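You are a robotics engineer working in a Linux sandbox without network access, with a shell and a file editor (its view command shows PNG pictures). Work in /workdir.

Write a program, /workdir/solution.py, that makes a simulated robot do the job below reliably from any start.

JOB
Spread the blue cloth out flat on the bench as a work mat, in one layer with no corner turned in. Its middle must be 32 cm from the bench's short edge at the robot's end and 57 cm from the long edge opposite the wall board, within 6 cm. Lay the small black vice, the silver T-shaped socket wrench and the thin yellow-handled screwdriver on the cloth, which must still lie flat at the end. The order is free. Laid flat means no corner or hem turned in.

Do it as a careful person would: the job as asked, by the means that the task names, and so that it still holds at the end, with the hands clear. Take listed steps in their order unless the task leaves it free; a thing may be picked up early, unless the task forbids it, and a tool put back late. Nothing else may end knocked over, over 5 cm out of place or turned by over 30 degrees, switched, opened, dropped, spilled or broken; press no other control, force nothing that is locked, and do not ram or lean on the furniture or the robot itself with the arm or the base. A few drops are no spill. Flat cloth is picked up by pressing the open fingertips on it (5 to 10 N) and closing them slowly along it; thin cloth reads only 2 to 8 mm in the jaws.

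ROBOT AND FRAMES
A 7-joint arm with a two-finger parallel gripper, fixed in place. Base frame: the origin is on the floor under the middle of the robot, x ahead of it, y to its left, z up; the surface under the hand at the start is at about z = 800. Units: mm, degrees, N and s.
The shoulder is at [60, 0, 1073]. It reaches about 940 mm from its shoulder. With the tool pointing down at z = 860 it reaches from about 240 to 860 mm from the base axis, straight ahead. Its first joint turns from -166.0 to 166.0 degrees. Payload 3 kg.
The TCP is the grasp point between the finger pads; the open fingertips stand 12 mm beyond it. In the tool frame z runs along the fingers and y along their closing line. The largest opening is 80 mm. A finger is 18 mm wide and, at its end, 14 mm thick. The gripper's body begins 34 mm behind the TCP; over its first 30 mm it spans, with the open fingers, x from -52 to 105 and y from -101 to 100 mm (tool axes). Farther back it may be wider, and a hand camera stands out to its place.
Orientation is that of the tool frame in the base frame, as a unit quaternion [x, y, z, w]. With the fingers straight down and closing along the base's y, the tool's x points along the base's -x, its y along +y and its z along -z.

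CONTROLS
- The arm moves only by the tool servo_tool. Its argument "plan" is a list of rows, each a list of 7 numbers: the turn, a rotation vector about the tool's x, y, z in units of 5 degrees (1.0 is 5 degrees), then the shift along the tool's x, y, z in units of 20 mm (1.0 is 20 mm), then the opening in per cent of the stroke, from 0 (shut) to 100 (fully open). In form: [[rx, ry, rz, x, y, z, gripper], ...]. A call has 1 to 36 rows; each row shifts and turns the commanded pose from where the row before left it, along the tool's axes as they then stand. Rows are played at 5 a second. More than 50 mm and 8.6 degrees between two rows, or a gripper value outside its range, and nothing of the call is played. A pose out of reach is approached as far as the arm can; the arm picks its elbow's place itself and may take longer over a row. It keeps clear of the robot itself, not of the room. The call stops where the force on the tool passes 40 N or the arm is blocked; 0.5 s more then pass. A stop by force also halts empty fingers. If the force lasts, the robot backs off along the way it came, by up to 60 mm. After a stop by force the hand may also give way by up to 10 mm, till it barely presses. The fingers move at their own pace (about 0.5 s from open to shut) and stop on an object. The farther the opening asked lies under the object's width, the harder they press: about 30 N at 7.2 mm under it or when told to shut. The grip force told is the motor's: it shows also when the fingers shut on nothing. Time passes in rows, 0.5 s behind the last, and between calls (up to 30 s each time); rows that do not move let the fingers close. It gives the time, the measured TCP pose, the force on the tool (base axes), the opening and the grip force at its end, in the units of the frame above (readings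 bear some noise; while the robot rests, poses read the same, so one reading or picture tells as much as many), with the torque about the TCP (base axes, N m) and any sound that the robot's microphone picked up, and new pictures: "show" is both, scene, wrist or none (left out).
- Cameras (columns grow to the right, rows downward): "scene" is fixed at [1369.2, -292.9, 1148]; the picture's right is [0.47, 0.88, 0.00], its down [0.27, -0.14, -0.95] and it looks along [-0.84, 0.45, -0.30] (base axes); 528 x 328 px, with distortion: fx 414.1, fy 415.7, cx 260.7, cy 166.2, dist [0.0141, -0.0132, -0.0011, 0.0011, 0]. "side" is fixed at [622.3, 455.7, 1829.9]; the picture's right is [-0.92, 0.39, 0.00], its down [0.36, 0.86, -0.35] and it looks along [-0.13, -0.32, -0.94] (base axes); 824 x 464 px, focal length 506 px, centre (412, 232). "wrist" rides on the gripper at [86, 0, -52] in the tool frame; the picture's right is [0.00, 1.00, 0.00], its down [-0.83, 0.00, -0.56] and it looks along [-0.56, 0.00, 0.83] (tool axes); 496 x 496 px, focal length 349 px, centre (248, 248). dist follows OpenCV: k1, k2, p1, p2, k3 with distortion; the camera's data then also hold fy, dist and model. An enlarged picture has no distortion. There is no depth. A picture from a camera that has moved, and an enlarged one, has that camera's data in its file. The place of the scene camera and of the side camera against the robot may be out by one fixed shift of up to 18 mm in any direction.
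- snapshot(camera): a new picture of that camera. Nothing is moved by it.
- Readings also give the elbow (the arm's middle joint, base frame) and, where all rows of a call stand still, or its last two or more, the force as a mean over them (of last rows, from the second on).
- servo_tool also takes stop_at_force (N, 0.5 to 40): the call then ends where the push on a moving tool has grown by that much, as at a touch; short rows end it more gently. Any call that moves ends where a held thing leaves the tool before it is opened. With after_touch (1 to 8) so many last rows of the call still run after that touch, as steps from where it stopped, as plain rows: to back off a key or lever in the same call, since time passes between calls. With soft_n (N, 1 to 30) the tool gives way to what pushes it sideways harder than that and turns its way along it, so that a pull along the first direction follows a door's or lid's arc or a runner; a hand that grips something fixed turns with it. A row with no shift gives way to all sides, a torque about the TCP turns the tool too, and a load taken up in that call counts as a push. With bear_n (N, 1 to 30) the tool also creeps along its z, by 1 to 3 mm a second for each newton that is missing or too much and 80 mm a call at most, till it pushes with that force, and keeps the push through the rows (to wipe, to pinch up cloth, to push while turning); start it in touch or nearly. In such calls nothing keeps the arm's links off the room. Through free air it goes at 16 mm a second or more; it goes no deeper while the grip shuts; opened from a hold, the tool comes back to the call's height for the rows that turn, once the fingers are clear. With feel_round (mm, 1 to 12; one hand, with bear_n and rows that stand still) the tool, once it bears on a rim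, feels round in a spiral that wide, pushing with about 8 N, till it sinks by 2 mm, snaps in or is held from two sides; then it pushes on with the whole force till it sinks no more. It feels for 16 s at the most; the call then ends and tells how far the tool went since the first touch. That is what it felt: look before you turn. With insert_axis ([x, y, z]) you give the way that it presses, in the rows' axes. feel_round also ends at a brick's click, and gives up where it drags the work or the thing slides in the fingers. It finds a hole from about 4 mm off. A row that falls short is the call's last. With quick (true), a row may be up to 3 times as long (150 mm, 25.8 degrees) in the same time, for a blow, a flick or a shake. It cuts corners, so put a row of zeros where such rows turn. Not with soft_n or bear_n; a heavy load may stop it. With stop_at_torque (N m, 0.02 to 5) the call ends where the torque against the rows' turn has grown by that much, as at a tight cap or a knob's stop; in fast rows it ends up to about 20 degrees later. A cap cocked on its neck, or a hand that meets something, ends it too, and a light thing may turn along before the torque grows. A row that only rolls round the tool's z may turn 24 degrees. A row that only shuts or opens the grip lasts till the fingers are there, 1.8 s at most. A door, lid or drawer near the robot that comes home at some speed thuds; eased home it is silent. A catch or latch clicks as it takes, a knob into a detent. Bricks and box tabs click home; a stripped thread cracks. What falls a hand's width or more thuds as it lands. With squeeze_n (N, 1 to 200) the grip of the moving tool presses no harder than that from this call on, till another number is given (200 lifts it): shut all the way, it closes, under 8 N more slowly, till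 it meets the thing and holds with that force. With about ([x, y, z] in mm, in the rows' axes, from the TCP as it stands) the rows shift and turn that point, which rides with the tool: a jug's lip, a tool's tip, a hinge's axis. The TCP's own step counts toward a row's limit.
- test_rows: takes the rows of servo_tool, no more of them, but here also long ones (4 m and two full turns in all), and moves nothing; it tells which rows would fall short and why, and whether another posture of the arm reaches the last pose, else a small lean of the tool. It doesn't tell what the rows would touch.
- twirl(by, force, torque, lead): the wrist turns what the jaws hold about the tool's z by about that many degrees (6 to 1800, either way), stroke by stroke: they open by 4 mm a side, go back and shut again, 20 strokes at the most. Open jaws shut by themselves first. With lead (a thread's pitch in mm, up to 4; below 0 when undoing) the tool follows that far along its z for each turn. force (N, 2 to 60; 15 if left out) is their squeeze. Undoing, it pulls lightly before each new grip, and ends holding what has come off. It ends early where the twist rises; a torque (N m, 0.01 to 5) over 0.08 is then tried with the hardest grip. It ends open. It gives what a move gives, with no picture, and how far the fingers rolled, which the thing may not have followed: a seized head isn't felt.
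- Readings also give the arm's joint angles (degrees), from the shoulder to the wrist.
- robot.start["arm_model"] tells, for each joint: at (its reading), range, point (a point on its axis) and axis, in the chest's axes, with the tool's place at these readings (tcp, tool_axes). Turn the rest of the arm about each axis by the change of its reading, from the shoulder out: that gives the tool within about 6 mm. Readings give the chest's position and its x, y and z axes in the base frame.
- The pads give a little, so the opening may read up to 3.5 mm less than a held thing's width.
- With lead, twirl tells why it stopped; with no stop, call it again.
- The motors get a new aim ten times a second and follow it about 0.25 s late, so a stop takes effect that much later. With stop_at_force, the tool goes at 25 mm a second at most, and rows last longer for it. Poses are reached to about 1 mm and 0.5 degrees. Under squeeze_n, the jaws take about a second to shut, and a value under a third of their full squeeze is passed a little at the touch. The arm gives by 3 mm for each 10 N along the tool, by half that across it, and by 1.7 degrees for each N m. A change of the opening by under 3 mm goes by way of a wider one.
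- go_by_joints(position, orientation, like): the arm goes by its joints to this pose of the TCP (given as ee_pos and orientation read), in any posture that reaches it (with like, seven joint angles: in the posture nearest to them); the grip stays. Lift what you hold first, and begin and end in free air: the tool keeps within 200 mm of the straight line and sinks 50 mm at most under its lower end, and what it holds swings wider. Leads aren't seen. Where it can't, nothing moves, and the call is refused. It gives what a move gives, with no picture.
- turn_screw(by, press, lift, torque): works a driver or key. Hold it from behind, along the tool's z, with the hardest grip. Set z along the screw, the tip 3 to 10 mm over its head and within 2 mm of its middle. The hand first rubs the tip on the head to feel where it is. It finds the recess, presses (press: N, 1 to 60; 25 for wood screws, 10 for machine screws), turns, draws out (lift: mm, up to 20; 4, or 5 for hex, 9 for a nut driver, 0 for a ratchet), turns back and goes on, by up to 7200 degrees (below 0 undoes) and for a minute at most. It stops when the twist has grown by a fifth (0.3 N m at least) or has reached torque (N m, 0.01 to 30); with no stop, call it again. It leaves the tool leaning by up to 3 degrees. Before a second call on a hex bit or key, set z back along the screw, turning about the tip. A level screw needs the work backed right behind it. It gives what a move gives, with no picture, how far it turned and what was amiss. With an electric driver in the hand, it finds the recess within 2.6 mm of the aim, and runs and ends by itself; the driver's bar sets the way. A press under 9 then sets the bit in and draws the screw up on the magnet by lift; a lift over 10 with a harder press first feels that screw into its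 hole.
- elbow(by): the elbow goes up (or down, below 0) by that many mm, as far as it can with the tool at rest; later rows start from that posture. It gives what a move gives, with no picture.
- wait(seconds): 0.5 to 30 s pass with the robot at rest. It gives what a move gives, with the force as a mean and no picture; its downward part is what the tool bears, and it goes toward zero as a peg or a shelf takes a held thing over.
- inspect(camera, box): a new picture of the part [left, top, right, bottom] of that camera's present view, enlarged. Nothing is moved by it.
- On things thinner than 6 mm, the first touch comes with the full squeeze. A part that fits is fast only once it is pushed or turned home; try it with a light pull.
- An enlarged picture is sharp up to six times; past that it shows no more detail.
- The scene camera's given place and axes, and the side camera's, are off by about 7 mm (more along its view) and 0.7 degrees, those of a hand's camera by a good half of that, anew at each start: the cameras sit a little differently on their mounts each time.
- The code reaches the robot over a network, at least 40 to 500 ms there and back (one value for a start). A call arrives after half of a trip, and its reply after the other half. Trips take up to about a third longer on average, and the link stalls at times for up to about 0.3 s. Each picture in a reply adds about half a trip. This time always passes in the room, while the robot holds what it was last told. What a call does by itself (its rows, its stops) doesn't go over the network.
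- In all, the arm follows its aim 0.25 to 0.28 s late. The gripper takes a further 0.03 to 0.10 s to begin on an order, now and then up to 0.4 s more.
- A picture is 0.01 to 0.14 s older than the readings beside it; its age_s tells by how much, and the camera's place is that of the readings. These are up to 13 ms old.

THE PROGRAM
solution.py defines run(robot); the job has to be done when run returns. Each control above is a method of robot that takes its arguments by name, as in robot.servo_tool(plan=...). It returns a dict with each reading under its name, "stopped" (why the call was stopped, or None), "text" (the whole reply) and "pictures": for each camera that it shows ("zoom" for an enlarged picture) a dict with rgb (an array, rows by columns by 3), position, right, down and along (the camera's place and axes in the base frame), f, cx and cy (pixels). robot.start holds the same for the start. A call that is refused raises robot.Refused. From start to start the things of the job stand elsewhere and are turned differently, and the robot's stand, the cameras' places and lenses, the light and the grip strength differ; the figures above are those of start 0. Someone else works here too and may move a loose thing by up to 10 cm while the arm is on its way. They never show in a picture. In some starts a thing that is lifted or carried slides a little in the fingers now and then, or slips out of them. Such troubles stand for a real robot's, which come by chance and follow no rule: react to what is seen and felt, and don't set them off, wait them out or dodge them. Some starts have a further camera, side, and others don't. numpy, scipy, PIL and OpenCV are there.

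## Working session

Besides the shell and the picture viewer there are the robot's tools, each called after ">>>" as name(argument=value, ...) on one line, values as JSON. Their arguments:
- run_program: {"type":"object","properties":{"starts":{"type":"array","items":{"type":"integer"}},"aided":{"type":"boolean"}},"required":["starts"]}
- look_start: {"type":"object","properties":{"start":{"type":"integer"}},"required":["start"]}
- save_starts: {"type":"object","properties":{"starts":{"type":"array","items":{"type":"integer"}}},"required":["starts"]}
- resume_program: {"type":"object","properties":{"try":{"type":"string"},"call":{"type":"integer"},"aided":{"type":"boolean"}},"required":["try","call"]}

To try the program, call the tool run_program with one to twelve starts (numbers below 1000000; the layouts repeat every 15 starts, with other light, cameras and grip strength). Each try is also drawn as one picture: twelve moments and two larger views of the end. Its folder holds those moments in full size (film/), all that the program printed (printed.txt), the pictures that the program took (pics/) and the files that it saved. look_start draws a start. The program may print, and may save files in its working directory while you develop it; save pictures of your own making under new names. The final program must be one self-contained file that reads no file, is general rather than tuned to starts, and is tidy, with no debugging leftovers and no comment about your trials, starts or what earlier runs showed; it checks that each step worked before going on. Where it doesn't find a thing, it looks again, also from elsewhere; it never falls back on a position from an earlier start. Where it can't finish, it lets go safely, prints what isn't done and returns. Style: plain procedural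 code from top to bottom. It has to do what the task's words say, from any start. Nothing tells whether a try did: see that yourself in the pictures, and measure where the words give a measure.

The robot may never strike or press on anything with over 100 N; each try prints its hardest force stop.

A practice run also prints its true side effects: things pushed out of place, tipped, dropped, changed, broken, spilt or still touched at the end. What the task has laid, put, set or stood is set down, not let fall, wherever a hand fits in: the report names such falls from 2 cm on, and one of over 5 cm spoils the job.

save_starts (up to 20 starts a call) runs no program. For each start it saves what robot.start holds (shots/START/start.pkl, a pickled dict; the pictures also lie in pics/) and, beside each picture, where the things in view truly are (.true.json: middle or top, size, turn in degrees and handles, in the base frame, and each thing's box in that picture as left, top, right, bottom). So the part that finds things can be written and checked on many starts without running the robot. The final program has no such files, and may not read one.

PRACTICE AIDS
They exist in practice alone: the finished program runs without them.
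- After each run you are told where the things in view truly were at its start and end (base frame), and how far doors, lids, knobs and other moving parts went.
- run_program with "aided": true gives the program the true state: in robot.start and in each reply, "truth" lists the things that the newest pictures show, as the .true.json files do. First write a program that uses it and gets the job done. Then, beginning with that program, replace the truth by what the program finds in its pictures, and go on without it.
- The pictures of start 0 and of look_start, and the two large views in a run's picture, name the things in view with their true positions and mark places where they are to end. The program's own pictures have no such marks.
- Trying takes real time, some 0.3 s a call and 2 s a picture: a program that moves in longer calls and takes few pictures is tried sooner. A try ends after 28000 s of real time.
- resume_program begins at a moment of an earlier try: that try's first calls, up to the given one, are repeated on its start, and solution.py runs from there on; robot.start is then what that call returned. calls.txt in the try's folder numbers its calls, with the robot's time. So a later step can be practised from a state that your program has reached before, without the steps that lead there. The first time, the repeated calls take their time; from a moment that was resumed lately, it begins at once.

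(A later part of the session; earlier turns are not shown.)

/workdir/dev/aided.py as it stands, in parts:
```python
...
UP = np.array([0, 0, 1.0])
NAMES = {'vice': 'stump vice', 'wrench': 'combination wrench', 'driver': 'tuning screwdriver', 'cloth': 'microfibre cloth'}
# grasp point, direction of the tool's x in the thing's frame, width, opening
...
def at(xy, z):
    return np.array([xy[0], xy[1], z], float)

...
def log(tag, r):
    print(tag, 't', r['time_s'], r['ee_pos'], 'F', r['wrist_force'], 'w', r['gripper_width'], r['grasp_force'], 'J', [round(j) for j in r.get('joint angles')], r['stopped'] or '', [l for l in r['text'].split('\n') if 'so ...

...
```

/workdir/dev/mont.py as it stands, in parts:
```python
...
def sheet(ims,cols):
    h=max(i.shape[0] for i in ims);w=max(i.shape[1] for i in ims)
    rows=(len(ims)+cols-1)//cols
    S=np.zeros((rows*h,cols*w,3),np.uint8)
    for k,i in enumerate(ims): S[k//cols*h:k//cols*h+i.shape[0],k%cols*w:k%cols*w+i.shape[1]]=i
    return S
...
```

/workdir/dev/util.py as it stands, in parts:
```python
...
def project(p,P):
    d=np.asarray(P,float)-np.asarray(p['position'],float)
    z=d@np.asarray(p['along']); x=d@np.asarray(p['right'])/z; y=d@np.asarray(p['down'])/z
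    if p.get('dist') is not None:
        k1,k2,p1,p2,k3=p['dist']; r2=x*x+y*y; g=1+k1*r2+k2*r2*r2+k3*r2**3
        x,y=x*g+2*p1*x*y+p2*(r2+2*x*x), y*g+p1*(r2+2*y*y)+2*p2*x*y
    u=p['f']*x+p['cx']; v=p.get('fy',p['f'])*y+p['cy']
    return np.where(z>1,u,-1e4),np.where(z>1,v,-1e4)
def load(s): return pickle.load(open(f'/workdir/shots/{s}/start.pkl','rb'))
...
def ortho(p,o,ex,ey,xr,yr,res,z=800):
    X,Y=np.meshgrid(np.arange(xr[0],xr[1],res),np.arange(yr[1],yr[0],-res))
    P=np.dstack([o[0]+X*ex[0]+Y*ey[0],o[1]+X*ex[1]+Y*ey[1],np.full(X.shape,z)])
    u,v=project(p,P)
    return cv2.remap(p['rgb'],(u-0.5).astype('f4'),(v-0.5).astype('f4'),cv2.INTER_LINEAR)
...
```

View /workdir/dev/o.png

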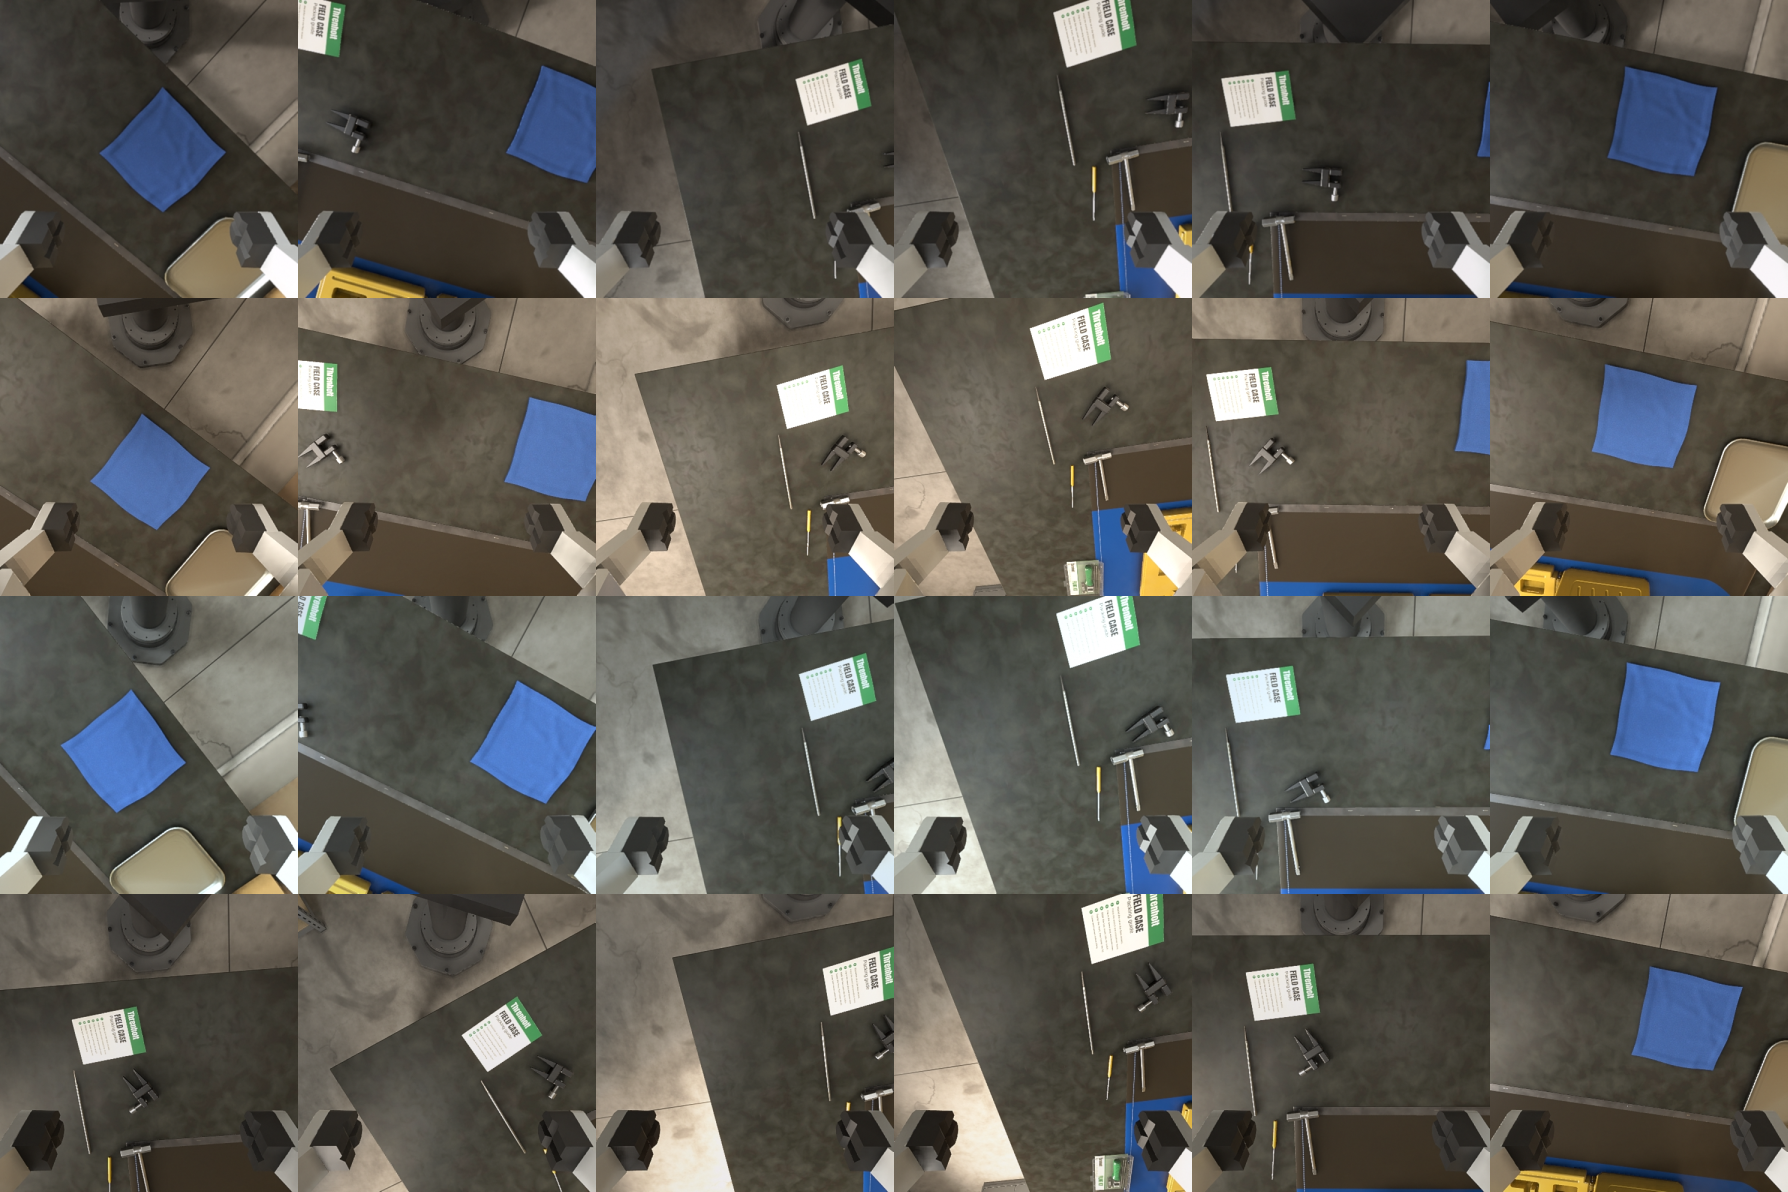

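```bash
cd /workdir/dev; cat > vis.py <<'E'
import cv2
import numpy as np
from scipy import fft, ndimage

BENCH_Z = 800.0

def unit(angle):
    return np.array([np.cos(np.radians(angle)), np.sin(np.radians(angle))])

def turned(v, angle):
    c, s = unit(angle)
    return np.asarray(v, float) @ np.array([[c, s], [-s, c]])

def bearing(v):
    return np.degrees(np.arctan2(v[1], v[0]))

def wrap(angle, middle=0.0):
    return (angle - middle + 180) % 360 - 180 + middle

def box(x0, x1, y0, y1, z0, z1=None):
    z1 = z0 if z1 is None else z1
    return np.array([(x0, y0, z0), (x1, y0, z1), (x1, y1, z1), (x0, y1, z0)], float)

TOOLS = {
    'vice': dict(
        parts=[box(-1, 17, -22, 22, 14), box(17, 45, 8, 22, 14), box(17, 45, -22, -9, 14),
               np.array([(-45, 14, 9), (-1, 9, 13), (-1, 20.5, 13), (-45, 16, 9)]),
               np.array([(-45, -16, 9), (-1, -20.5, 13), (-1, -9, 13), (-45, -14, 9)]),
               box(30.5, 37.5, -40, -22, 8), box(27, 41, -54, -40, 8)],
        colour='silver', coloured=[6]),
    'wrench': dict(
        parts=[box(-90, -69, -44, -12, 10), box(-88, -71, -12, 30, 10), box(-71, 88, -4, 4, 10, 3)],
        colour='silver', coloured=[0, 1, 2]),
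    'screwdriver': dict(
        parts=[box(-81, -8, -4, 4, 4), box(-8, 80, -1.5, 1.5, 3)],
        colour='yellow', coloured=[0]),
}

def project(pic, points):
    d = np.asarray(points, float) - pic['position']
    depth = np.maximum(d @ pic['along'], 1.0)
    return (pic['cx'] - 0.5 + pic['f'] * (d @ pic['right']) / depth,
            pic['cy'] - 0.5 + pic['f'] * (d @ pic['down']) / depth)

def clear_of_fingers(pic, opening):
    mask = np.zeros(pic['rgb'].shape[:2], np.uint8)
    for side in (-1, 1):
        d = np.array([(x, side * (opening / 2 + y), z) for x in (-11, 11)
                      for y, z in ((0, 12), (15, 12), (0, -30), (42, -30))]) - (86, 0, -52)
        uv = np.c_[d[:, 1], d @ (-0.83, 0, -0.56)] / (d @ (-0.56, 0, 0.83))[:, None]
        cv2.fillConvexPoly(mask, cv2.convexHull(np.int32(uv * pic['f'] + (pic['cx'], pic['cy']))), 1)
    return 1 - cv2.dilate(mask, np.ones((31, 31), np.uint8))

def top_view(pic, middle, half, res, z):
    steps = np.arange(-half, half + 1e-6, res)
    x, y = np.meshgrid(middle[0] + steps, middle[1] + steps)
    u, v = (a.astype(np.float32) for a in project(pic, np.dstack([x, y, np.full(x.shape, z)])))
    shrink = res * pic['f'] / (pic['position'][2] - z)
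    rgb = cv2.GaussianBlur(pic['rgb'].astype(np.float32), (0, 0), max(0.5, 0.4 * shrink))
    valid = cv2.remap(pic['clear'], u, v, cv2.INTER_NEAREST)
    return dict(rgb=cv2.remap(rgb, u, v, cv2.INTER_LINEAR, borderMode=cv2.BORDER_REPLICATE),
                valid=cv2.erode(valid, np.ones((3, 3), np.uint8)) > 0,
                origin=np.asarray(middle, float) - half, res=res, z=z, eye=np.asarray(pic['position'], float))

def edge_field(top, floor):
    level = np.log(top['rgb'] + 15)
    g = (cv2.Scharr(level, -1, 1, 0) + 1j * cv2.Scharr(level, -1, 0, 1)) / 32
    return (g * g).mean(2) / ((abs(g) ** 2).mean(2) + floor ** 2) * top['valid']

def colour_field(top, colour):
    r, g, b = np.moveaxis(top['rgb'] + 10, 2, 0)
    if colour == 'yellow':
        return np.clip((np.minimum(r, 1.25 * g) - b) / (r + b) / 0.2 - 0.7, 0, 1) * np.clip(r / 50 - 1.2, 0, 1) * top['valid']
    if colour == 'blue':
        return np.clip((b - r) / (b + r) / 0.15 - 1, 0, 1) * top['valid']
    low = np.minimum(np.minimum(r, g), b)
    size = int(30 / top['res']) | 1
    around = cv2.medianBlur(np.uint8(np.clip(low, 0, 255)), 2 * size + 1)
    return np.clip(np.log(low / around) / 0.5, 0, 1) * np.clip(low / np.maximum(np.maximum(r, g), b) * 5 - 2.2, 0, 1) * top['valid']

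def probes(name, spacing):
    tool = TOOLS[name]
    inside = lambda p, skip=None: max(cv2.pointPolygonTest(np.float32(q[:, :2]), (float(p[0]), float(p[1])), True)
                                      for k, q in enumerate(tool['parts']) if k != skip)
    rim, normal, core, flank = [], [], [], []
    for k, part in enumerate(tool['parts']):
        for a, b in zip(part, np.roll(part, -1, 0)):
            length = np.linalg.norm((b - a)[:2])
            out = np.array([b[1] - a[1], a[0] - b[0], 0]) / length
            n = int(length / spacing)
            for p in a + (np.arange(n)[:, None] + 0.5) / max(n, 1) * (b - a):
                if inside(p, k) < -0.5:
                    rim.append(p)
                    normal.append(complex(*out[:2]) ** 2)
                    if k in tool['coloured']:
                        core.append(p - 3 * out)
                        if inside(p + 6 * out) < -4:
                            flank.append(p + 6 * out)
    return np.array(rim), np.array(normal), np.array(core), np.array(flank)

def coarse_matches(name, top, count):
    rim, normal, core, flank = probes(name, 2)
    edges = edge_field(top, 0.05)
    colour = colour_field(top, TOOLS[name]['colour'])
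    n = len(colour)
    shape = (fft.next_fast_len(n + 50),) * 2
    spectra = [fft.fft2(ndimage.gaussian_filter(f, 0.7).astype(np.complex64), shape) for f in (edges, colour)]
    best, best_yaw = np.full((n, n), -1.0), np.zeros((n, n))
    for yaw in range(0, 360, 4):
        kernels = np.zeros((2, *shape), np.complex64)
        for k, points, weight in ((0, rim, normal * np.exp(2j * np.radians(yaw))), (1, core, 0.5), (1, flank, -0.5)):
            col, row = np.rint(turned(points[:, :2], yaw) / top['res']).astype(int).T
            np.add.at(kernels[k], (row, col), weight / len(points))
        score = fft.ifft2((spectra * fft.fft2(kernels).conj()).sum(0)).real[:n, :n]
        best_yaw[score > best] = yaw
        best = np.maximum(best, score)
    rows, cols = np.nonzero(best == ndimage.maximum_filter(best, 7))
    order = np.argsort(-best[rows, cols])[:count]
    return [(top['origin'] + top['res'] * np.array([c, r]), best_yaw[r, c]) for r, c in zip(rows[order], cols[order])]

def refine(name, pic, xy, yaw, z, sides=(1, -1), reach=2.0):
    top = top_view(pic, xy, 125, 1.0, z + 8)
    edges = ndimage.gaussian_filter(edge_field(top, 0.03), 0.8)
    colour = colour_field(top, TOOLS[name]['colour'])
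    rim, normal, core, flank = probes(name, 2)
    moves = np.array(np.meshgrid(*[np.arange(-2, 3)] * 3)).reshape(3, -1).T

    def sample(field, points, poses, side):
        spin = np.exp(1j * np.radians(poses[:, 2:]))
        eye = complex(*top['eye'][:2])
        p = poses[:, :1] + 1j * poses[:, 1:2] + spin * (points[:, 0] + 1j * side * points[:, 1])
        p = eye + (p - eye) * (top['eye'][2] - top['z']) / (top['eye'][2] - z - points[:, 2]) - complex(*top['origin'])
        return ndimage.map_coordinates(field, [p.imag, p.real], order=1)

    best = None
    for side in sides:
        pose = np.array([*xy, yaw], float)
        for step in (reach, reach / 2, 0.4):
            poses = pose + moves * step
            facing = (normal if side > 0 else normal.conj()) * np.exp(2j * np.radians(poses[:, 2:]))
            outline = (sample(edges, rim, poses, side) * facing.conj()).real.mean(1)
            paint = sample(colour, core, poses, side).mean(1) - sample(colour, flank, poses, side).mean(1)
            k = np.argmax(outline + 0.5 * paint)
            pose = poses[k]
        seen = sample(np.float32(top['valid']), rim, pose[None], side).mean()
        fit = dict(xy=pose[:2], yaw=wrap(pose[2]), side=side, outline=outline[k], paint=paint[k], seen=seen,
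                   score=outline[k] + 0.5 * paint[k])
        if best is None or fit['score'] > best['score']:
            best = fit
    return best

def footprint(pic):
    along = np.asarray(pic['along'])
    return (pic['position'] + along * (BENCH_Z - pic['position'][2]) / along[2])[:2]

def candidates(name, pic, middle=None, half=None, count=6):
    middle = footprint(pic) if middle is None else middle
    half = 0.95 * (pic['position'][2] - BENCH_Z) if half is None else half
    top = top_view(pic, middle, half, 2.0, BENCH_Z + 10)
    return sorted((refine(name, pic, xy, yaw, BENCH_Z + 2) for xy, yaw in coarse_matches(name, top, count)), key=lambda f: -f['score'])
E
cat > ev1.py <<'E'
import sys,time,pickle,glob
from vis import *
N={'vice':'stump vice','wrench':'combination wrench','screwdriver':'tuning screwdriver'}
def tpose(name,t):
    xy=np.array(t['centre'][:2]);y=t['yaw']
    if name=='vice': return xy,y+90
    if name=='wrench': return xy+turned((0,6.5),y),y
    return xy,y
if __name__=='__main__':
  for run in sys.argv[1:]:
    D=pickle.load(open(f'../runs/{run}/views.pkl','rb'))
    for i,d in enumerate(D):
        if d['tag'].split()[0] not in ('survey','pre','after','lost','end'): continue
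        pic=d['pic'];pic['clear']=clear_of_fingers(pic,d['width'])
        s=f"{run[4:]} {i:2d} {d['tag']:12s}"
        for name in N:
            C=candidates(name,pic)
            xy,y=tpose(name,d['truth'][N[name]])
            ok=[c for c in C if np.linalg.norm(c['xy']-xy)<10 and abs(wrap(c['yaw']-y))<8]
            bad=[c for c in C if not(np.linalg.norm(c['xy']-xy)<10 and abs(wrap(c['yaw']-y))<8)]
            s+=' |'+(f" {ok[0]['outline']:.2f} {ok[0]['paint']:5.2f} v{ok[0]['seen']:.1f} e{np.linalg.norm(ok[0]['xy']-xy):.0f}/{abs(wrap(ok[0]['yaw']-y)):.0f}{'M' if ok[0]['side']<0 and name!='screwdriver' else ' '}" if ok else ' '*22)
            s+=f" F {bad[0]['outline']:.2f} {bad[0]['paint']:5.2f}" if bad else ' '*13
        print(s,flush=True)
E
time python3 ev1.py 005_start3 005_start2 005_start5
```

```text
start3  3 survey       | 0.58  0.96 v1.0 e3/2  F 0.14  0.86 |                       F 0.48  0.63 | 0.83  0.86 v1.0 e8/2  F 0.79  0.00
start3  4 survey       | 0.56  0.98 v1.0 e2/3  F 0.30  0.90 | 0.80  0.93 v1.0 e4/0  F 0.53  0.85 | 0.86  0.98 v1.0 e6/1  F 0.37  0.98
start3  5 survey       | 0.54  0.85 v1.0 e7/0  F 0.09  0.95 |                       F 0.43  0.37 |                       F 0.81  0.00
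start3  6 survey       |                       F 0.34  0.30 |                       F 0.55  0.62 |                       F 0.72  0.15
start3  7 pre vice     | 0.50  0.92 v1.0 e3/0  F 0.28  0.69 |                       F 0.54  0.24 | 0.39  0.93 v0.4 e9/1  F 0.84  0.08
start3 10 lost vice    | 0.52  0.79 v1.0 e4/0  F 0.19  0.99 |                       F 0.42  0.43 | 0.82  0.94 v1.0 e9/2  F 0.46  0.96
start3 11 pre vice     | 0.53  0.84 v1.0 e2/0  F 0.31  0.97 | 0.73  0.87 v1.0 e2/0  F 0.54  0.27 | 0.84  0.95 v1.0 e7/1  F 0.50  0.94
start3 15 after vice   | 0.52  0.98 v1.0 e2/1  F 0.15  0.94 |                       F 0.32  0.29 |                       F 0.46 -0.00
start3 16 pre cloth    |                       F 0.17  0.69 |                       F 0.38  0.41 |                       F 0.61 -0.00
start3 18 after cloth  |                       F 0.23  0.74 | 0.63  0.59 v0.8 e7/1  F 0.43  0.10 |                       F 0.54  0.94
start3 19 pre vice     | 0.53  0.96 v1.0 e2/1  F 0.14  0.91 |                       F 0.32  0.26 |                       F 0.68  0.00
start3 23 after vice   | 0.67  0.70 v1.0 e2/0  F 0.22  0.77 | 0.43  0.52 v0.6 e10/1M F 0.42  0.43 |                       F 0.69  0.01
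start3 24 pre wrench   |                       F 0.31  0.88 | 0.76  0.85 v1.0 e5/0  F 0.60  0.59 | 0.83  0.96 v1.0 e5/1  F 0.64  0.43
start3 28 lost wrench  | 0.58  0.76 v1.0 e2/2  F 0.34  0.95 | 0.78  0.89 v1.0 e4/0  F 0.62  0.58 | 0.83  0.96 v1.0 e7/1  F 0.74  0.42
start3 29 pre wrench   |                       F 0.33  0.85 | 0.75  0.85 v1.0 e5/0  F 0.61  0.57 | 0.83  0.94 v1.0 e6/1  F 0.63  0.42
start3 33 lost wrench  | 0.61  0.75 v1.0 e2/2  F 0.34  0.93 | 0.77  0.87 v1.0 e4/0  F 0.61  0.57 | 0.83  0.96 v1.0 e8/1  F 0.74  0.39
start3 34 pre wrench   | 0.13  0.83 v0.2 e4/1  F 0.33  0.87 | 0.74  0.86 v1.0 e5/0  F 0.60  0.57 | 0.83  0.96 v1.0 e6/1  F 0.37  0.96
start3 38 lost wrench  | 0.60  0.73 v1.0 e1/2  F 0.36  0.99 | 0.78  0.91 v1.0 e3/0  F 0.57  0.57 | 0.82  0.95 v1.0 e7/1  F 0.74  0.37
start3 39 pre wrench   | 0.28  0.72 v0.5 e2/4  F 0.33  1.00 | 0.78  0.85 v1.0 e5/0  F 0.66  0.64 | 0.80  0.93 v1.0 e8/1  F 0.62  0.45
start3 43 after wrench | 0.63  0.71 v1.0 e3/2  F 0.25  0.81 | 0.81  0.89 v1.0 e5/0  F 0.35  0.56 |                       F 0.80  0.00
start3 44 pre driver   |                       F 0.13  0.67 |                       F 0.45  0.47 | 0.84  0.98 v1.0 e5/1  F 0.37  0.97
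start3 48 after driver | 0.68  0.78 v1.0 e3/0  F 0.24  1.00 | 0.81  0.94 v1.0 e5/0  F 0.51  0.48 | 0.87  0.93 v1.0 e4/0  F 0.34  0.92
start3 49 end          | 0.68  0.80 v1.0 e3/0  F 0.25  0.98 | 0.83  0.94 v1.0 e5/0  F 0.51  0.49 | 0.88  0.94 v1.0 e4/0  F 0.36  0.93
start2  3 survey       |                       F 0.16  0.92 |                       F 0.59  0.63 |                       F 0.85  0.00
start2  4 survey       | 0.69  1.00 v1.0 e4/1  F 0.33  0.81 | 0.65  0.77 v0.8 e5/0  F 0.58  0.63 | 0.81  0.92 v1.0 e3/0  F 0.86  0.00
start2  5 survey       | 0.64  0.98 v1.0 e5/1  F 0.30  0.96 | 0.76  0.82 v0.9 e7/0  F 0.59  0.61 |                       F 0.81  0.00
start2  6 survey       |                       F 0.19  0.74 |                       F 0.42  0.49 |                       F 0.70  0.00
start5  3 survey       |                       F 0.18  0.90 |                       F 0.56  0.61 |                       F 0.82  0.00
start5  4 survey       | 0.66  0.98 v1.0 e8/1  F 0.33  0.81 |                       F 0.61  0.72 |                       F 0.79  0.85
start5  5 survey       | 0.69  0.94 v1.0 e7/0  F 0.32  0.91 |                       F 0.80  0.91 |                       F 0.81  0.00
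start5  6 survey       |                       F 0.17  0.62 |                       F 0.43  0.50 |                       F 0.69  0.00
real	2m26.680s
user	1m58.557s
sys	0m28.348s
```

```bash
cd /workdir/dev; cat > cal.py <<'E'
import sys,time,pickle,itertools
from vis import *
from ev1 import tpose,N
from scipy.optimize import least_squares
from scipy.spatial.transform import Rotation

def corrected(pic, mount):
    frame = np.array([pic['right'], pic['down'], pic['along']]).T
    right, down, along = (frame @ Rotation.from_rotvec(mount[3:], degrees=True).as_matrix()).T
    return dict(pic, position=pic['position'] + frame @ mount[:3], right=right, down=down, along=along)

def on_plane(pic, uv, z=BENCH_Z):
    ray = pic['along'] + np.outer(uv[:, 0] + 0.5 - pic['cx'], pic['right']) / pic['f'] + np.outer(uv[:, 1] + 0.5 - pic['cy'], pic['down']) / pic['f']
    return (pic['position'] + ray * (z - pic['position'][2]) / ray[:, 2:])[:, :2]

def calibrate(pics,verbose=False):
    sift = cv2.SIFT_create(1500, contrastThreshold=0.008, enable_precise_upscale=True)
    found = []
    for pic in pics:
        keys, codes = sift.detectAndCompute(cv2.cvtColor(pic['rgb'], cv2.COLOR_RGB2GRAY), pic['clear'])
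        found.append((pic, np.array([k.pt for k in keys]), codes))
    pairs = []
    for (a, uv_a, codes_a), (b, uv_b, codes_b) in itertools.combinations(found, 2):
        i, j = np.array([(m.queryIdx, m.trainIdx) for m in cv2.BFMatcher(crossCheck=True).match(codes_a, codes_b)]).T
        near = np.linalg.norm(on_plane(a, uv_a[i]) - on_plane(b, uv_b[j]), axis=1) < 28
        pairs.append((a, uv_a[i[near]], b, uv_b[j[near]]))
    def gaps(mount):
        return np.concatenate([on_plane(corrected(a, mount), p, BENCH_Z+1) - on_plane(corrected(b, mount), q,BENCH_Z+1) for a, p, b, q in pairs])
    mount = np.zeros(6)
    for scale in (8,3,1.5):
        w = 1/np.sqrt(1+(np.linalg.norm(gaps(mount),axis=1,keepdims=True)/scale)**2)
        for it in range(3):
            w = 1/np.sqrt(1+(np.linalg.norm(gaps(mount),axis=1,keepdims=True)/scale)**2)
            mount = least_squares(lambda m: np.r_[(w*gaps(m)).ravel()/3, m/(3,3,3,.4,.4,.4)], mount).x
    if verbose: print('pairs',[len(p[1]) for p in pairs],'median gap',np.median(np.linalg.norm(gaps(np.zeros(6)),axis=1)).round(2),'->',np.median(np.linalg.norm(gaps(mount),axis=1)).round(2),mount.round(2))
    return mount
if __name__=='__main__':
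  for run in sys.argv[1:]:
    D=pickle.load(open(f'../runs/{run}/views.pkl','rb'))
    for d in D: d['pic']['clear']=clear_of_fingers(d['pic'],d['width'])
    t=time.time()
    ms=[np.zeros(6),calibrate([d['pic'] for d in D[1:7]],True),calibrate([d['pic'] for d in D[1:7]+D[-1:]],True)]
    print(time.time()-t)
    for i,d in enumerate(D):
        if d['tag'].split()[0] not in ('survey','pre','after','end','above','shut'): continue
        s=f"{run[4:]} {i:2d} {d['tag']:12s} age {d['pic']['age_s']:.2f}"
        for name in N:
            xy,y=tpose(name,d['truth'][N[name]])
            if d['tag']!='survey' and d['tag'].split()[-1] not in name: continue
            z=802 if d['truth'][N[name]]['centre'][2]>{'vice':810,'wrench':809,'screwdriver':805}[name] else 800
            R=[refine(name,corrected(d['pic'],m),xy,y,z+(z>800)*2,(1,),3.5) for m in ms]
            if R[-1]['outline']>0.3: s+=f" |{name[:4]} {R[-1]['outline']:.2f} v{R[-1]['seen']:.1f} "+' '.join(f"{np.linalg.norm(r['xy']-xy):.1f}" for r in R)
        print(s)
E
python3 cal.py 005_start3 005_start6 005_start5 005_start2 | cut -c1-170
```

```text
pairs [23, 0, 2, 17, 72, 24, 25, 104, 22, 219, 41, 0, 47, 0, 30] median gap 6.17 -> 1.51 [  0.25  -1.12 -12.73  -0.53  -0.19  -0.5 ]
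pairs [23, 0, 2, 17, 72, 0, 24, 25, 104, 22, 6, 219, 41, 0, 0, 47, 0, 0, 30, 14, 3] median gap 6.27 -> 1.54 [ -0.76  -1.45 -12.55  -0.49  -0.17  -0.47]
2.2360737323760986
start3  3 survey       age 0.04 |vice 0.58 v1.0 1.8 3.8 2.5 |scre 0.87 v1.0 5.8 5.9 4.6
start3  4 survey       age 0.03 |vice 0.58 v1.0 3.2 4.6 3.6 |wren 0.83 v1.0 5.2 10.0 8.9 |scre 0.89 v1.0 3.5 5.9 4.8
start3  5 survey       age 0.04 |vice 0.65 v1.0 6.6 2.9 2.2 |wren 0.38 v0.6 10.3 7.1 6.3
start3  6 survey       age 0.05
start3  7 pre vice     age 0.03 |vice 0.57 v1.0 2.7 3.2 2.5
start3  8 above vice   age 0.03 |vice 0.64 v1.0 2.2 3.6 2.8
start3  9 shut vice    age 0.04
start3 11 pre vice     age 0.04 |vice 0.66 v1.0 1.9 1.8 1.0
start3 12 above vice   age 0.03 |vice 0.68 v1.0 2.5 2.0 1.4
start3 13 shut vice    age 0.03 |vice 0.38 v0.8 3.9 3.5 2.5
start3 15 after vice   age 0.05 |vice 0.63 v1.0 2.0 2.4 1.2
start3 16 pre cloth    age 0.03
start3 17 above cloth  age 0.03
start3 18 after cloth  age 0.03
start3 19 pre vice     age 0.03 |vice 0.62 v1.0 1.8 1.4 0.4
start3 20 above vice   age 0.04 |vice 0.64 v1.0 1.7 2.2 1.4
start3 21 shut vice    age 0.05 |vice 0.36 v0.8 4.5 2.9 2.1
start3 23 after vice   age 0.03 |vice 0.72 v1.0 1.9 1.8 1.7
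start3 24 pre wrench   age 0.04 |wren 0.84 v1.0 5.6 4.4 3.5
start3 25 above wrench age 0.05 |wren 0.82 v1.0 6.1 3.8 2.8
start3 26 shut wrench  age 0.02
start3 29 pre wrench   age 0.03 |wren 0.83 v1.0 5.6 4.9 3.9
start3 30 above wrench age 0.03 |wren 0.81 v1.0 6.7 4.0 3.1
start3 31 shut wrench  age 0.03
start3 34 pre wrench   age 0.05 |wren 0.83 v1.0 5.3 4.3 3.6
start3 35 above wrench age 0.04 |wren 0.82 v1.0 5.9 3.1 2.1
start3 36 shut wrench  age 0.04
start3 39 pre wrench   age 0.04 |wren 0.86 v1.0 5.7 4.9 3.9
start3 40 above wrench age 0.04 |wren 0.84 v1.0 5.8 4.0 2.7
start3 41 shut wrench  age 0.02
start3 43 after wrench age 0.03 |wren 0.87 v1.0 5.3 3.9 2.9
start3 44 pre driver   age 0.05 |scre 0.89 v1.0 4.7 1.0 0.9
start3 45 above driver age 0.03 |scre 0.87 v1.0 3.9 2.2 1.2
start3 46 shut driver  age 0.03 |scre 0.45 v0.5 5.3 4.5 4.4
start3 48 after driver age 0.03 |scre 0.89 v1.0 4.8 1.2 0.9
start3 49 end          age 0.02
pairs [63, 46, 56, 118, 4, 70, 73, 72, 0, 155, 46, 0, 56, 0, 12] median gap 4.96 -> 0.86 [-0.42  1.87  7.62  0.09 -0.22 -0.13]
pairs [63, 46, 56, 118, 4, 3, 70, 73, 72, 0, 0, 155, 46, 0, 1, 56, 0, 1, 12, 5, 1] median gap 4.96 -> 0.89 [-0.45  1.86  7.69  0.1  -0.21 -0.13]
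3.0693860054016113
start6  3 survey       age 0.03 |vice 0.47 v0.7 9.5 1.4 1.4
start6  4 survey       age 0.03 |vice 0.64 v1.0 6.9 0.8 0.8 |wren 0.77 v1.0 10.5 6.9 6.3 |scre 0.82 v1.0 6.6 2.0 1.4
start6  5 survey       age 0.06 |vice 0.59 v1.0 0.8 1.9 1.9 |wren 0.77 v1.0 8.3 6.8 6.5 |scre 0.83 v1.0 4.6 3.0 3.0
start6  6 survey       age 0.05
start6  7 pre vice     age 0.04 |vice 0.65 v1.0 1.4 0.4 0.4
start6  8 above vice   age 0.04 |vice 0.59 v1.0 1.4 1.0 1.0
start6  9 shut vice    age 0.03 |vice 0.30 v0.5 4.5 1.2 1.0
start6 12 pre vice     age 0.04 |vice 0.63 v1.0 1.8 0.0 0.0
start6 13 above vice   age 0.04 |vice 0.60 v1.0 1.8 0.8 0.4
start6 14 shut vice    age 0.05
start6 16 after vice   age 0.05 |vice 0.62 v1.0 1.8 0.4 0.4
start6 17 pre cloth    age 0.03
start6 18 above cloth  age 0.04
start6 19 after cloth  age 0.05
start6 20 pre vice     age 0.04 |vice 0.64 v1.0 3.1 0.4 0.6
start6 21 above vice   age 0.03 |vice 0.63 v1.0 3.5 1.0 1.0
start6 22 shut vice    age 0.03
start6 25 pre vice     age 0.03 |vice 0.63 v1.0 4.1 0.9 0.9
start6 26 above vice   age 0.04 |vice 0.63 v1.0 4.5 1.4 1.4
start6 27 shut vice    age 0.05
start6 29 after vice   age 0.03 |vice 0.73 v1.0 3.5 1.0 1.0
start6 30 pre wrench   age 0.04 |wren 0.84 v1.0 1.2 0.6 0.6
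start6 31 above wrench age 0.05 |wren 0.61 v0.8 3.5 3.4 3.4
start6 32 shut wrench  age 0.03
start6 34 after wrench age 0.04 |wren 0.86 v1.0 1.9 0.4 0.4
start6 35 pre driver   age 0.03 |scre 0.89 v1.0 3.1 1.7 1.7
start6 36 above driver age 0.04 |scre 0.75 v0.9 3.4 2.8 2.8
start6 37 shut driver  age 0.05 |scre 0.33 v0.4 1.6 0.4 0.4
start6 39 after driver age 0.04 |scre 0.89 v1.0 2.5 0.9 0.9
start6 40 end          age 0.03
pairs [60, 0, 0, 17, 102, 6, 15, 35, 77, 138, 72, 0, 75, 0, 9] median gap 3.57 -> 1.5 [-2.26 -1.3   4.73  0.3  -0.36  0.32]
pairs [60, 0, 0, 17, 102, 102, 6, 15, 35, 77, 77, 138, 72, 0, 0, 75, 0, 0, 9, 9, 485] median gap 2.23 -> 0.68 [-2.13 -1.31  4.88  0.31 -0.39  0.32]
2.5962278842926025
start5  3 survey       age 0.04 |vice 0.37 v0.5 6.7 1.6 1.9
start5  4 survey       age 0.03 |vice 0.68 v1.0 9.6 0.6 0.6 |wren 0.60 v0.7 11.6 4.4 4.0 |scre 0.79 v1.0 11.8 2.5 2.5
start5  5 survey       age 0.01 |vice 0.69 v1.0 7.9 0.6 0.4 |wren 0.79 v0.9 11.7 4.1 4.1
start5  6 survey       age 0.03
pairs [42, 0, 0, 12, 128, 54, 75, 117, 49, 164, 106, 0, 132, 0, 7] median gap 2.68 -> 1.08 [-0.12  0.69  1.93 -0.04  0.41 -0.26]
pairs [42, 0, 0, 12, 128, 128, 54, 75, 117, 49, 49, 164, 106, 0, 0, 132, 0, 0, 7, 7, 493] median gap 1.75 -> 0.67 [-0.33  0.29  1.94 -0.05  0.39 -0.25]
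2.5336852073669434
start2  3 survey       age 0.04
start2  4 survey       age 0.05 |vice 0.69 v1.0 3.1 1.0 0.8 |wren 0.65 v0.8 4.9 4.4 4.1 |scre 0.82 v1.0 3.0 1.4 0.9
start2  5 survey       age 0.02 |vice 0.64 v1.0 4.9 1.4 1.9 |wren 0.76 v0.9 7.7 4.8 4.8
start2  6 survey       age 0.03
```

```bash
cd /workdir/dev; cat > cal2.py <<'E'
from cal import *
from util import sheet, ortho
ims=[]
for run in sys.argv[1:]:
    D=pickle.load(open(f'../runs/{run}/views.pkl','rb'))
    for d in D: d['pic']['clear']=clear_of_fingers(d['pic'],d['width'])
    pics=[d['pic'] for d in D[1:] if d['tag'].split()[0] in ('first','survey','pre','after')][:14]
    sift = cv2.SIFT_create(1500, contrastThreshold=0.008, enable_precise_upscale=True)
    found=[]
    for pic in pics:
        keys, codes = sift.detectAndCompute(cv2.cvtColor(pic['rgb'], cv2.COLOR_RGB2GRAY), pic['clear'])
        found.append((pic, np.array([k.pt for k in keys]), codes))
    pairs=[]
    for (a, uv_a, codes_a), (b, uv_b, codes_b) in itertools.combinations(found, 2):
        i, j = np.array([(m.queryIdx, m.trainIdx) for m in cv2.BFMatcher(crossCheck=True).match(codes_a, codes_b)]).T
        near = np.linalg.norm(on_plane(a, uv_a[i]) - on_plane(b, uv_b[j]), axis=1) < 28
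        pairs.append((a, uv_a[i[near]], b, uv_b[j[near]]))
    def und(uv,m):
        x=(uv-247.5)/349; return 247.5+349*x*(1+m[6]+m[7]*(x*x).sum(1,keepdims=True))
    def gaps(m): return np.concatenate([on_plane(corrected(a, m[:6]), und(p,m), 800.5+m[8]) - on_plane(corrected(b, m[:6]), und(q,m),800.5+m[8]) for a, p, b, q in pairs])
    for pr in ((1e-5,1e-5,1e-3),(.05,1e-5,1e-3),(.05,.05,1e-3),(.05,.05,5)):
        m=np.zeros(9)
        for scale in (8,4,2,1,1,1):
            w = 1/np.sqrt(1+(np.linalg.norm(gaps(m),axis=1,keepdims=True)/scale)**2)
            m = least_squares(lambda m: np.r_[(w*gaps(m)).ravel()/2, m/(3,3,8,.4,.4,.4,*pr)], m,x_scale=(3,3,8,.4,.4,.4,*pr)).x
        print(run,np.median(np.linalg.norm(gaps(m),axis=1)).round(2),m.round(3))
        if pr[0]<1e-3: m0=m[:6]
    for d in D:
        if d['tag'] in ('pre wrench','end','above wrench') and len(ims)<6 and run!='x':
            t=d['truth']['combination wrench']; a=np.radians(t['yaw']);ex=np.array([np.cos(a),np.sin(a)]);ey=np.array([-ex[1],ex[0]])
            if run.endswith('3') and d['tag']!='end' and len(ims)>=2: continue
            res=1/4;xr=(-100,100);yr=(-50,50)
            im=ortho(corrected(d['pic'],m0),np.array(t['centre']),ex,ey,xr,yr,res,t['centre'][2]+2)[:,:,::-1].copy()
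            for x in range(xr[0],xr[1],10):
                u=int((x-xr[0])/res); cv2.line(im,(u,0),(u,im.shape[0]),(0,120,0) if x else (0,0,255),1); cv2.putText(im,str(x),(u+2,12),0,0.4,(0,255,255))
            for y in range(yr[0],yr[1],10):
                v=int((yr[1]-y)/res); cv2.line(im,(0,v),(im.shape[1],v),(0,120,0) if y else (0,0,255),1); cv2.putText(im,str(y),(2,v-2),0,0.4,(0,255,255))
            ims.append(im)
cv2.imwrite('o.png',sheet(ims,2))
E
python3 cal2.py 005_start3 005_start6 005_start5 005_start2
```

```text
005_start3 1.47 [ -2.452   0.913 -11.515  -0.16   -0.061  -0.426   0.      0.      0.   ]
005_start3 1.45 [-2.5030e+00  9.0400e-01 -1.0877e+01 -1.5700e-01 -5.3000e-02 -4.2500e-01
  2.0000e-03  0.0000e+00  0.0000e+00]
005_start3 1.41 [-2.4900e+00  7.1600e-01 -1.0607e+01 -1.7300e-01 -6.6000e-02 -4.2100e-01
 -0.0000e+00  7.0000e-03  0.0000e+00]
005_start3 1.42 [-2.4630e+00  6.8900e-01 -1.1172e+01 -1.8300e-01 -6.9000e-02 -4.1600e-01
 -1.0000e-03  7.0000e-03  3.8300e-01]
005_start6 0.77 [-1.111  2.42   8.302  0.195 -0.164 -0.136  0.    -0.     0.   ]
005_start6 0.77 [-1.091e+00  2.317e+00  9.059e+00  1.810e-01 -1.640e-01 -1.340e-01
  2.000e-03 -0.000e+00  0.000e+00]
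005_start6 0.77 [-1.153e+00  2.364e+00  9.029e+00  1.870e-01 -1.520e-01 -1.360e-01
  2.000e-03 -1.000e-03  0.000e+00]
005_start6 0.76 [-1.159e+00  2.208e+00  8.031e+00  1.600e-01 -1.500e-01 -1.190e-01
  2.000e-03 -1.000e-03  7.380e-01]
005_start5 1.5 [-2.533 -1.37   5.174  0.292 -0.345  0.331 -0.    -0.     0.   ]
005_start5 1.5 [-2.506e+00 -1.522e+00  4.323e+00  2.750e-01 -3.470e-01  3.310e-01
 -2.000e-03 -0.000e+00 -0.000e+00]
005_start5 1.48 [-2.350e+00 -1.488e+00  3.606e+00  2.800e-01 -3.590e-01  3.270e-01
 -3.000e-03 -1.000e-03 -0.000e+00]
005_start5 1.48 [-2.359e+00 -1.516e+00  3.547e+00  2.780e-01 -3.580e-01  3.270e-01
 -3.000e-03 -1.000e-03 -6.900e-02]
005_start2 1.1 [-0.267  0.904  2.444 -0.019  0.433 -0.26  -0.     0.    -0.   ]
005_start2 1.1 [-0.255  0.746  1.7   -0.035  0.432 -0.26  -0.002 -0.    -0.   ]
005_start2 1.1 [-0.231  0.755  1.631 -0.033  0.431 -0.261 -0.002 -0.    -0.   ]
005_start2 1.1 [-0.365  0.438  0.769 -0.065  0.442 -0.26  -0.005  0.    -0.613]
```

View /workdir/dev/o.png

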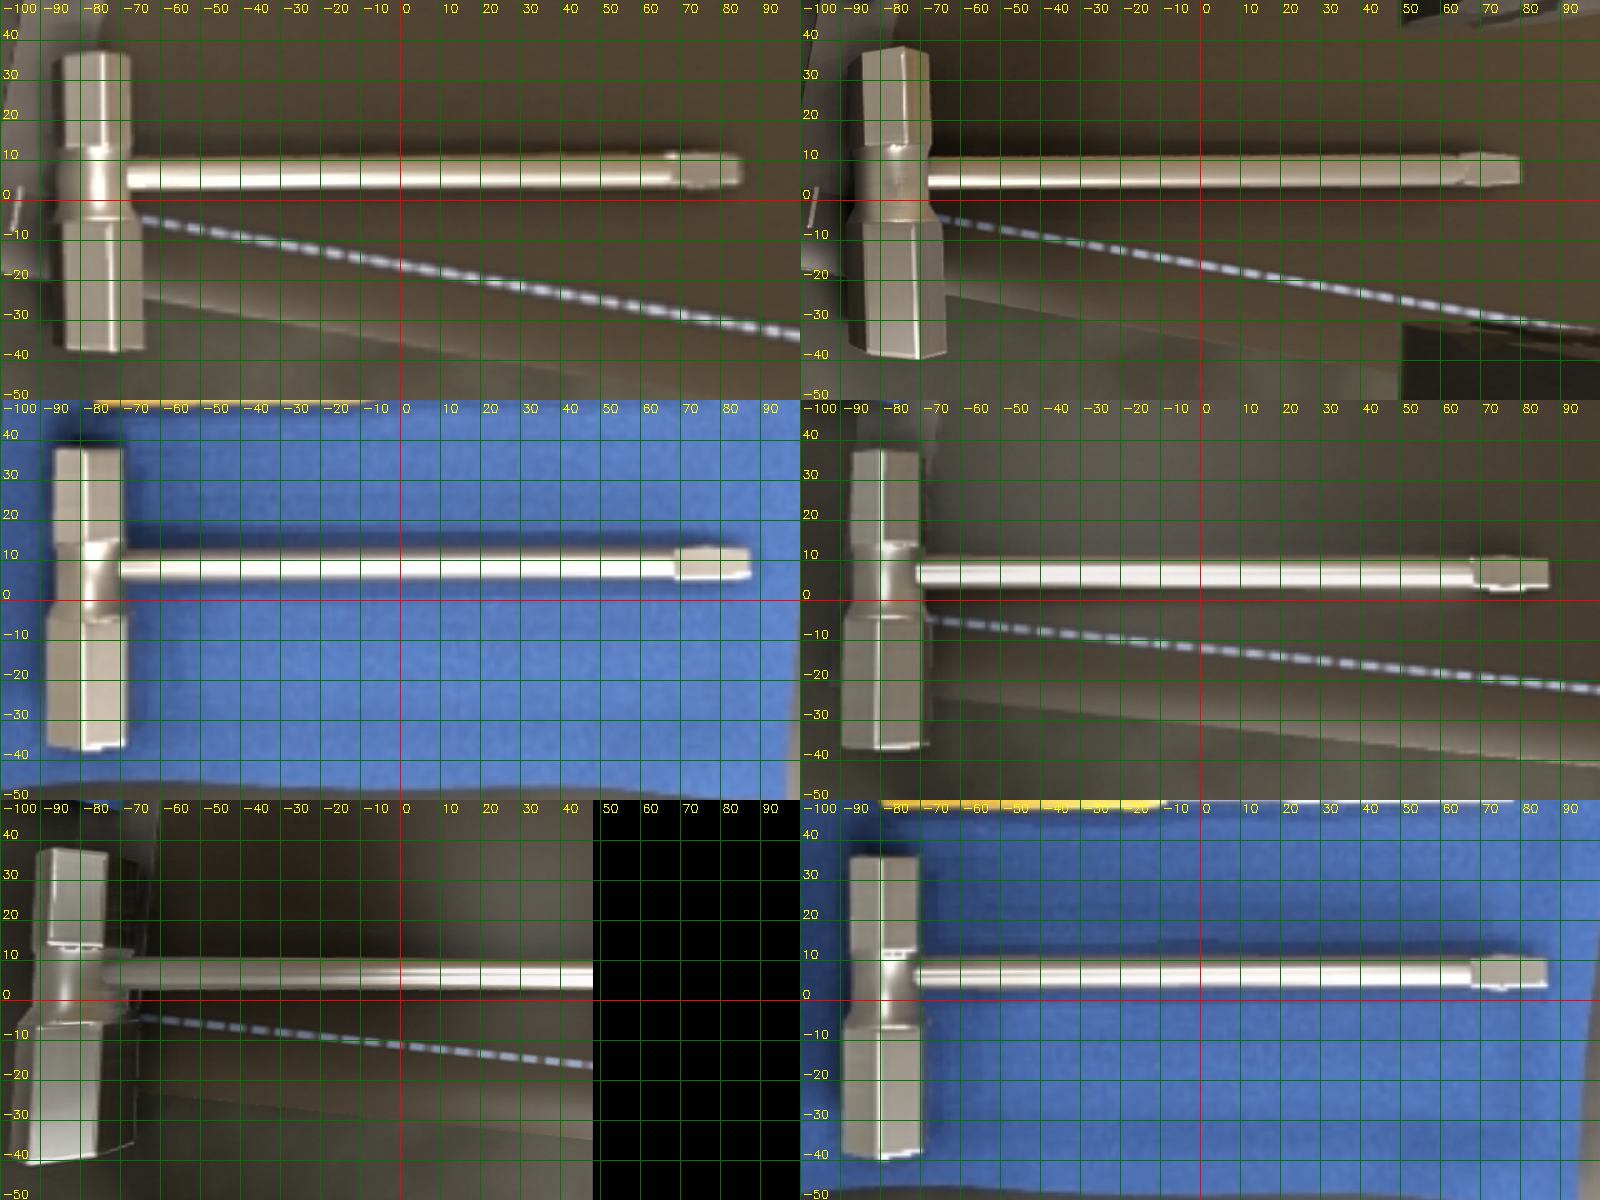

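```bash
cd /workdir/dev; cat > layout.py <<'E'
from vis import *
from scipy.optimize import minimize
def pts(name):
    out=[]
    for p in TOOLS[name]['parts']:
        for a,b in zip(p,np.roll(p,-1,0)):
            n=max(1,int(np.linalg.norm(b-a)/5)); out+=[(a+(b-a)*k/n)[:2] for k in range(n)]
    return np.array(out)
P={n:pts(n) for n in TOOLS}
G={'vice':(7,66),'wrench':(-35,30),'screwdriver':(-35,28)}
F={n:np.array([(G[n][0]+x,s*y) for x in (-9,-4.5,0,4.5,9) for s in (-1,1) for y in np.linspace(0,G[n][1]/2+14,8)]) for n in TOOLS}
from scipy.spatial.distance import cdist
def terms(v):
    W={n:v[3*i:3*i+2]+turned(P[n],v[3*i+2]) for i,n in enumerate(TOOLS)}
    Fi={n:v[3*i:3*i+2]+turned(F[n],v[3*i+2]) for i,n in enumerate(TOOLS)}
    edge=[102-abs(W[n]).max() for n in TOOLS]
    gap=[cdist(W[a],W[b]).min() for a in TOOLS for b in TOOLS if a<b]
    fg=[cdist(Fi[a],W[b]).min() for a in TOOLS for b in TOOLS if a!=b]
    return edge,gap,fg
def cost(v):
    e,g,f=terms(v)
    t=np.r_[e,np.array(g)+3,np.array(f)+10]
    return np.log(np.exp(-t/1.0+20).sum())-20+ (0 if abs(v[5])<40 and abs(v[8])<40 else 100)
rng=np.random.default_rng(0);R=[]
for k in range(60):
    a=rng.uniform(-35,35)
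    order=rng.permutation(3) if k%2 else [2,0,1]
    lane=np.array([-50,0,50])[order]*rng.choice([-1,1])
    v=np.r_[turned((rng.uniform(-30,30),lane[0]),a),a+rng.choice([0,180,0,180,90,-90]),turned((0,lane[1]),a),a,turned((0,lane[2]),a),a]
    r=minimize(cost,v,method='Powell',options=dict(maxfev=1500,xtol=.05))
    r=minimize(cost,r.x,method='BFGS',options=dict(maxiter=60,eps=.2))
    R.append((r.fun,r.x))
R.sort(key=lambda r:r[0])
for f,v in R[:8]: print(round(f,1),v.round(0),[np.round(t).tolist() for t in terms(v)])
from util import sheet
ims=[]
for f,v in R[:8]:
    im=np.zeros((240,240,3),np.uint8);cv2.rectangle(im,(18,18),(222,222),(200,100,50),-1)
    for i,n in enumerate(TOOLS):
        for p in TOOLS[n]['parts']: cv2.fillPoly(im,[np.int32((v[3*i:3*i+2]+turned(p[:,:2],v[3*i+2]))*(1,-1)+120)],(255,255,255))
    ims.append(im)
cv2.imwrite('o.png',sheet(ims,4))
E
time python3 layout.py
```

```text
-13.1 [ 37. -40.  99.   1.  62.   3. -12.   6.  30.] [[15.0, 13.0, 18.0], [52.0, 13.0, 14.0], [71.0, 28.0, 45.0, 27.0, 34.0, 7.0]]
-12.2 [ 36.  41.  94.   1. -46.  -1.  -4. -12. -12.] [[14.0, 13.0, 18.0], [37.0, 11.0, 12.0], [78.0, 41.0, 49.0, 5.0, 41.0, 8.0]]
-10.5 [  60.   41. -108.    9.  -52.  -24.    0.    1.  -24.] [[13.0, 11.0, 26.0], [42.0, 10.0, 11.0], [65.0, 36.0, 30.0, 12.0, 14.0, 2.0]]
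-10.4 [-41. -31.  83.   3.  25.  -4.   7.  64. -12.] [[24.0, 11.0, 17.0], [9.0, 52.0, 15.0], [2.0, 81.0, 2.0, 10.0, 30.0, 11.0]]
-10.2 [  24.   42. -100.    3.  -55.   -7.    3.  -12.   -8.] [[13.0, 11.0, 20.0], [40.0, 9.0, 10.0], [65.0, 38.0, 29.0, 10.0, 2.0, 11.0]]
-9.8 [  1.  43. -97.  -0. -47.  -0.   2. -16. -10.] [[13.0, 12.0, 21.0], [28.0, 8.0, 9.0], [54.0, 35.0, 19.0, 3.0, 1.0, 4.0]]
-6.7 [  9.  54. -16.   7.  -1. -20.   1. -64.   8.] [[21.0, 10.0, 22.0], [4.0, 48.0, 19.0], [1.0, 64.0, 3.0, 44.0, 60.0, 35.0]]
-6.6 [ 36. -42. 210.   0.   0.  30. -15.  46.  30.] [[18.0, 11.0, 15.0], [4.0, 43.0, 13.0], [4.0, 51.0, 1.0, 14.0, 20.0, 15.0]]
real	0m49.619s
user	0m49.513s
sys	0m0.251s
```

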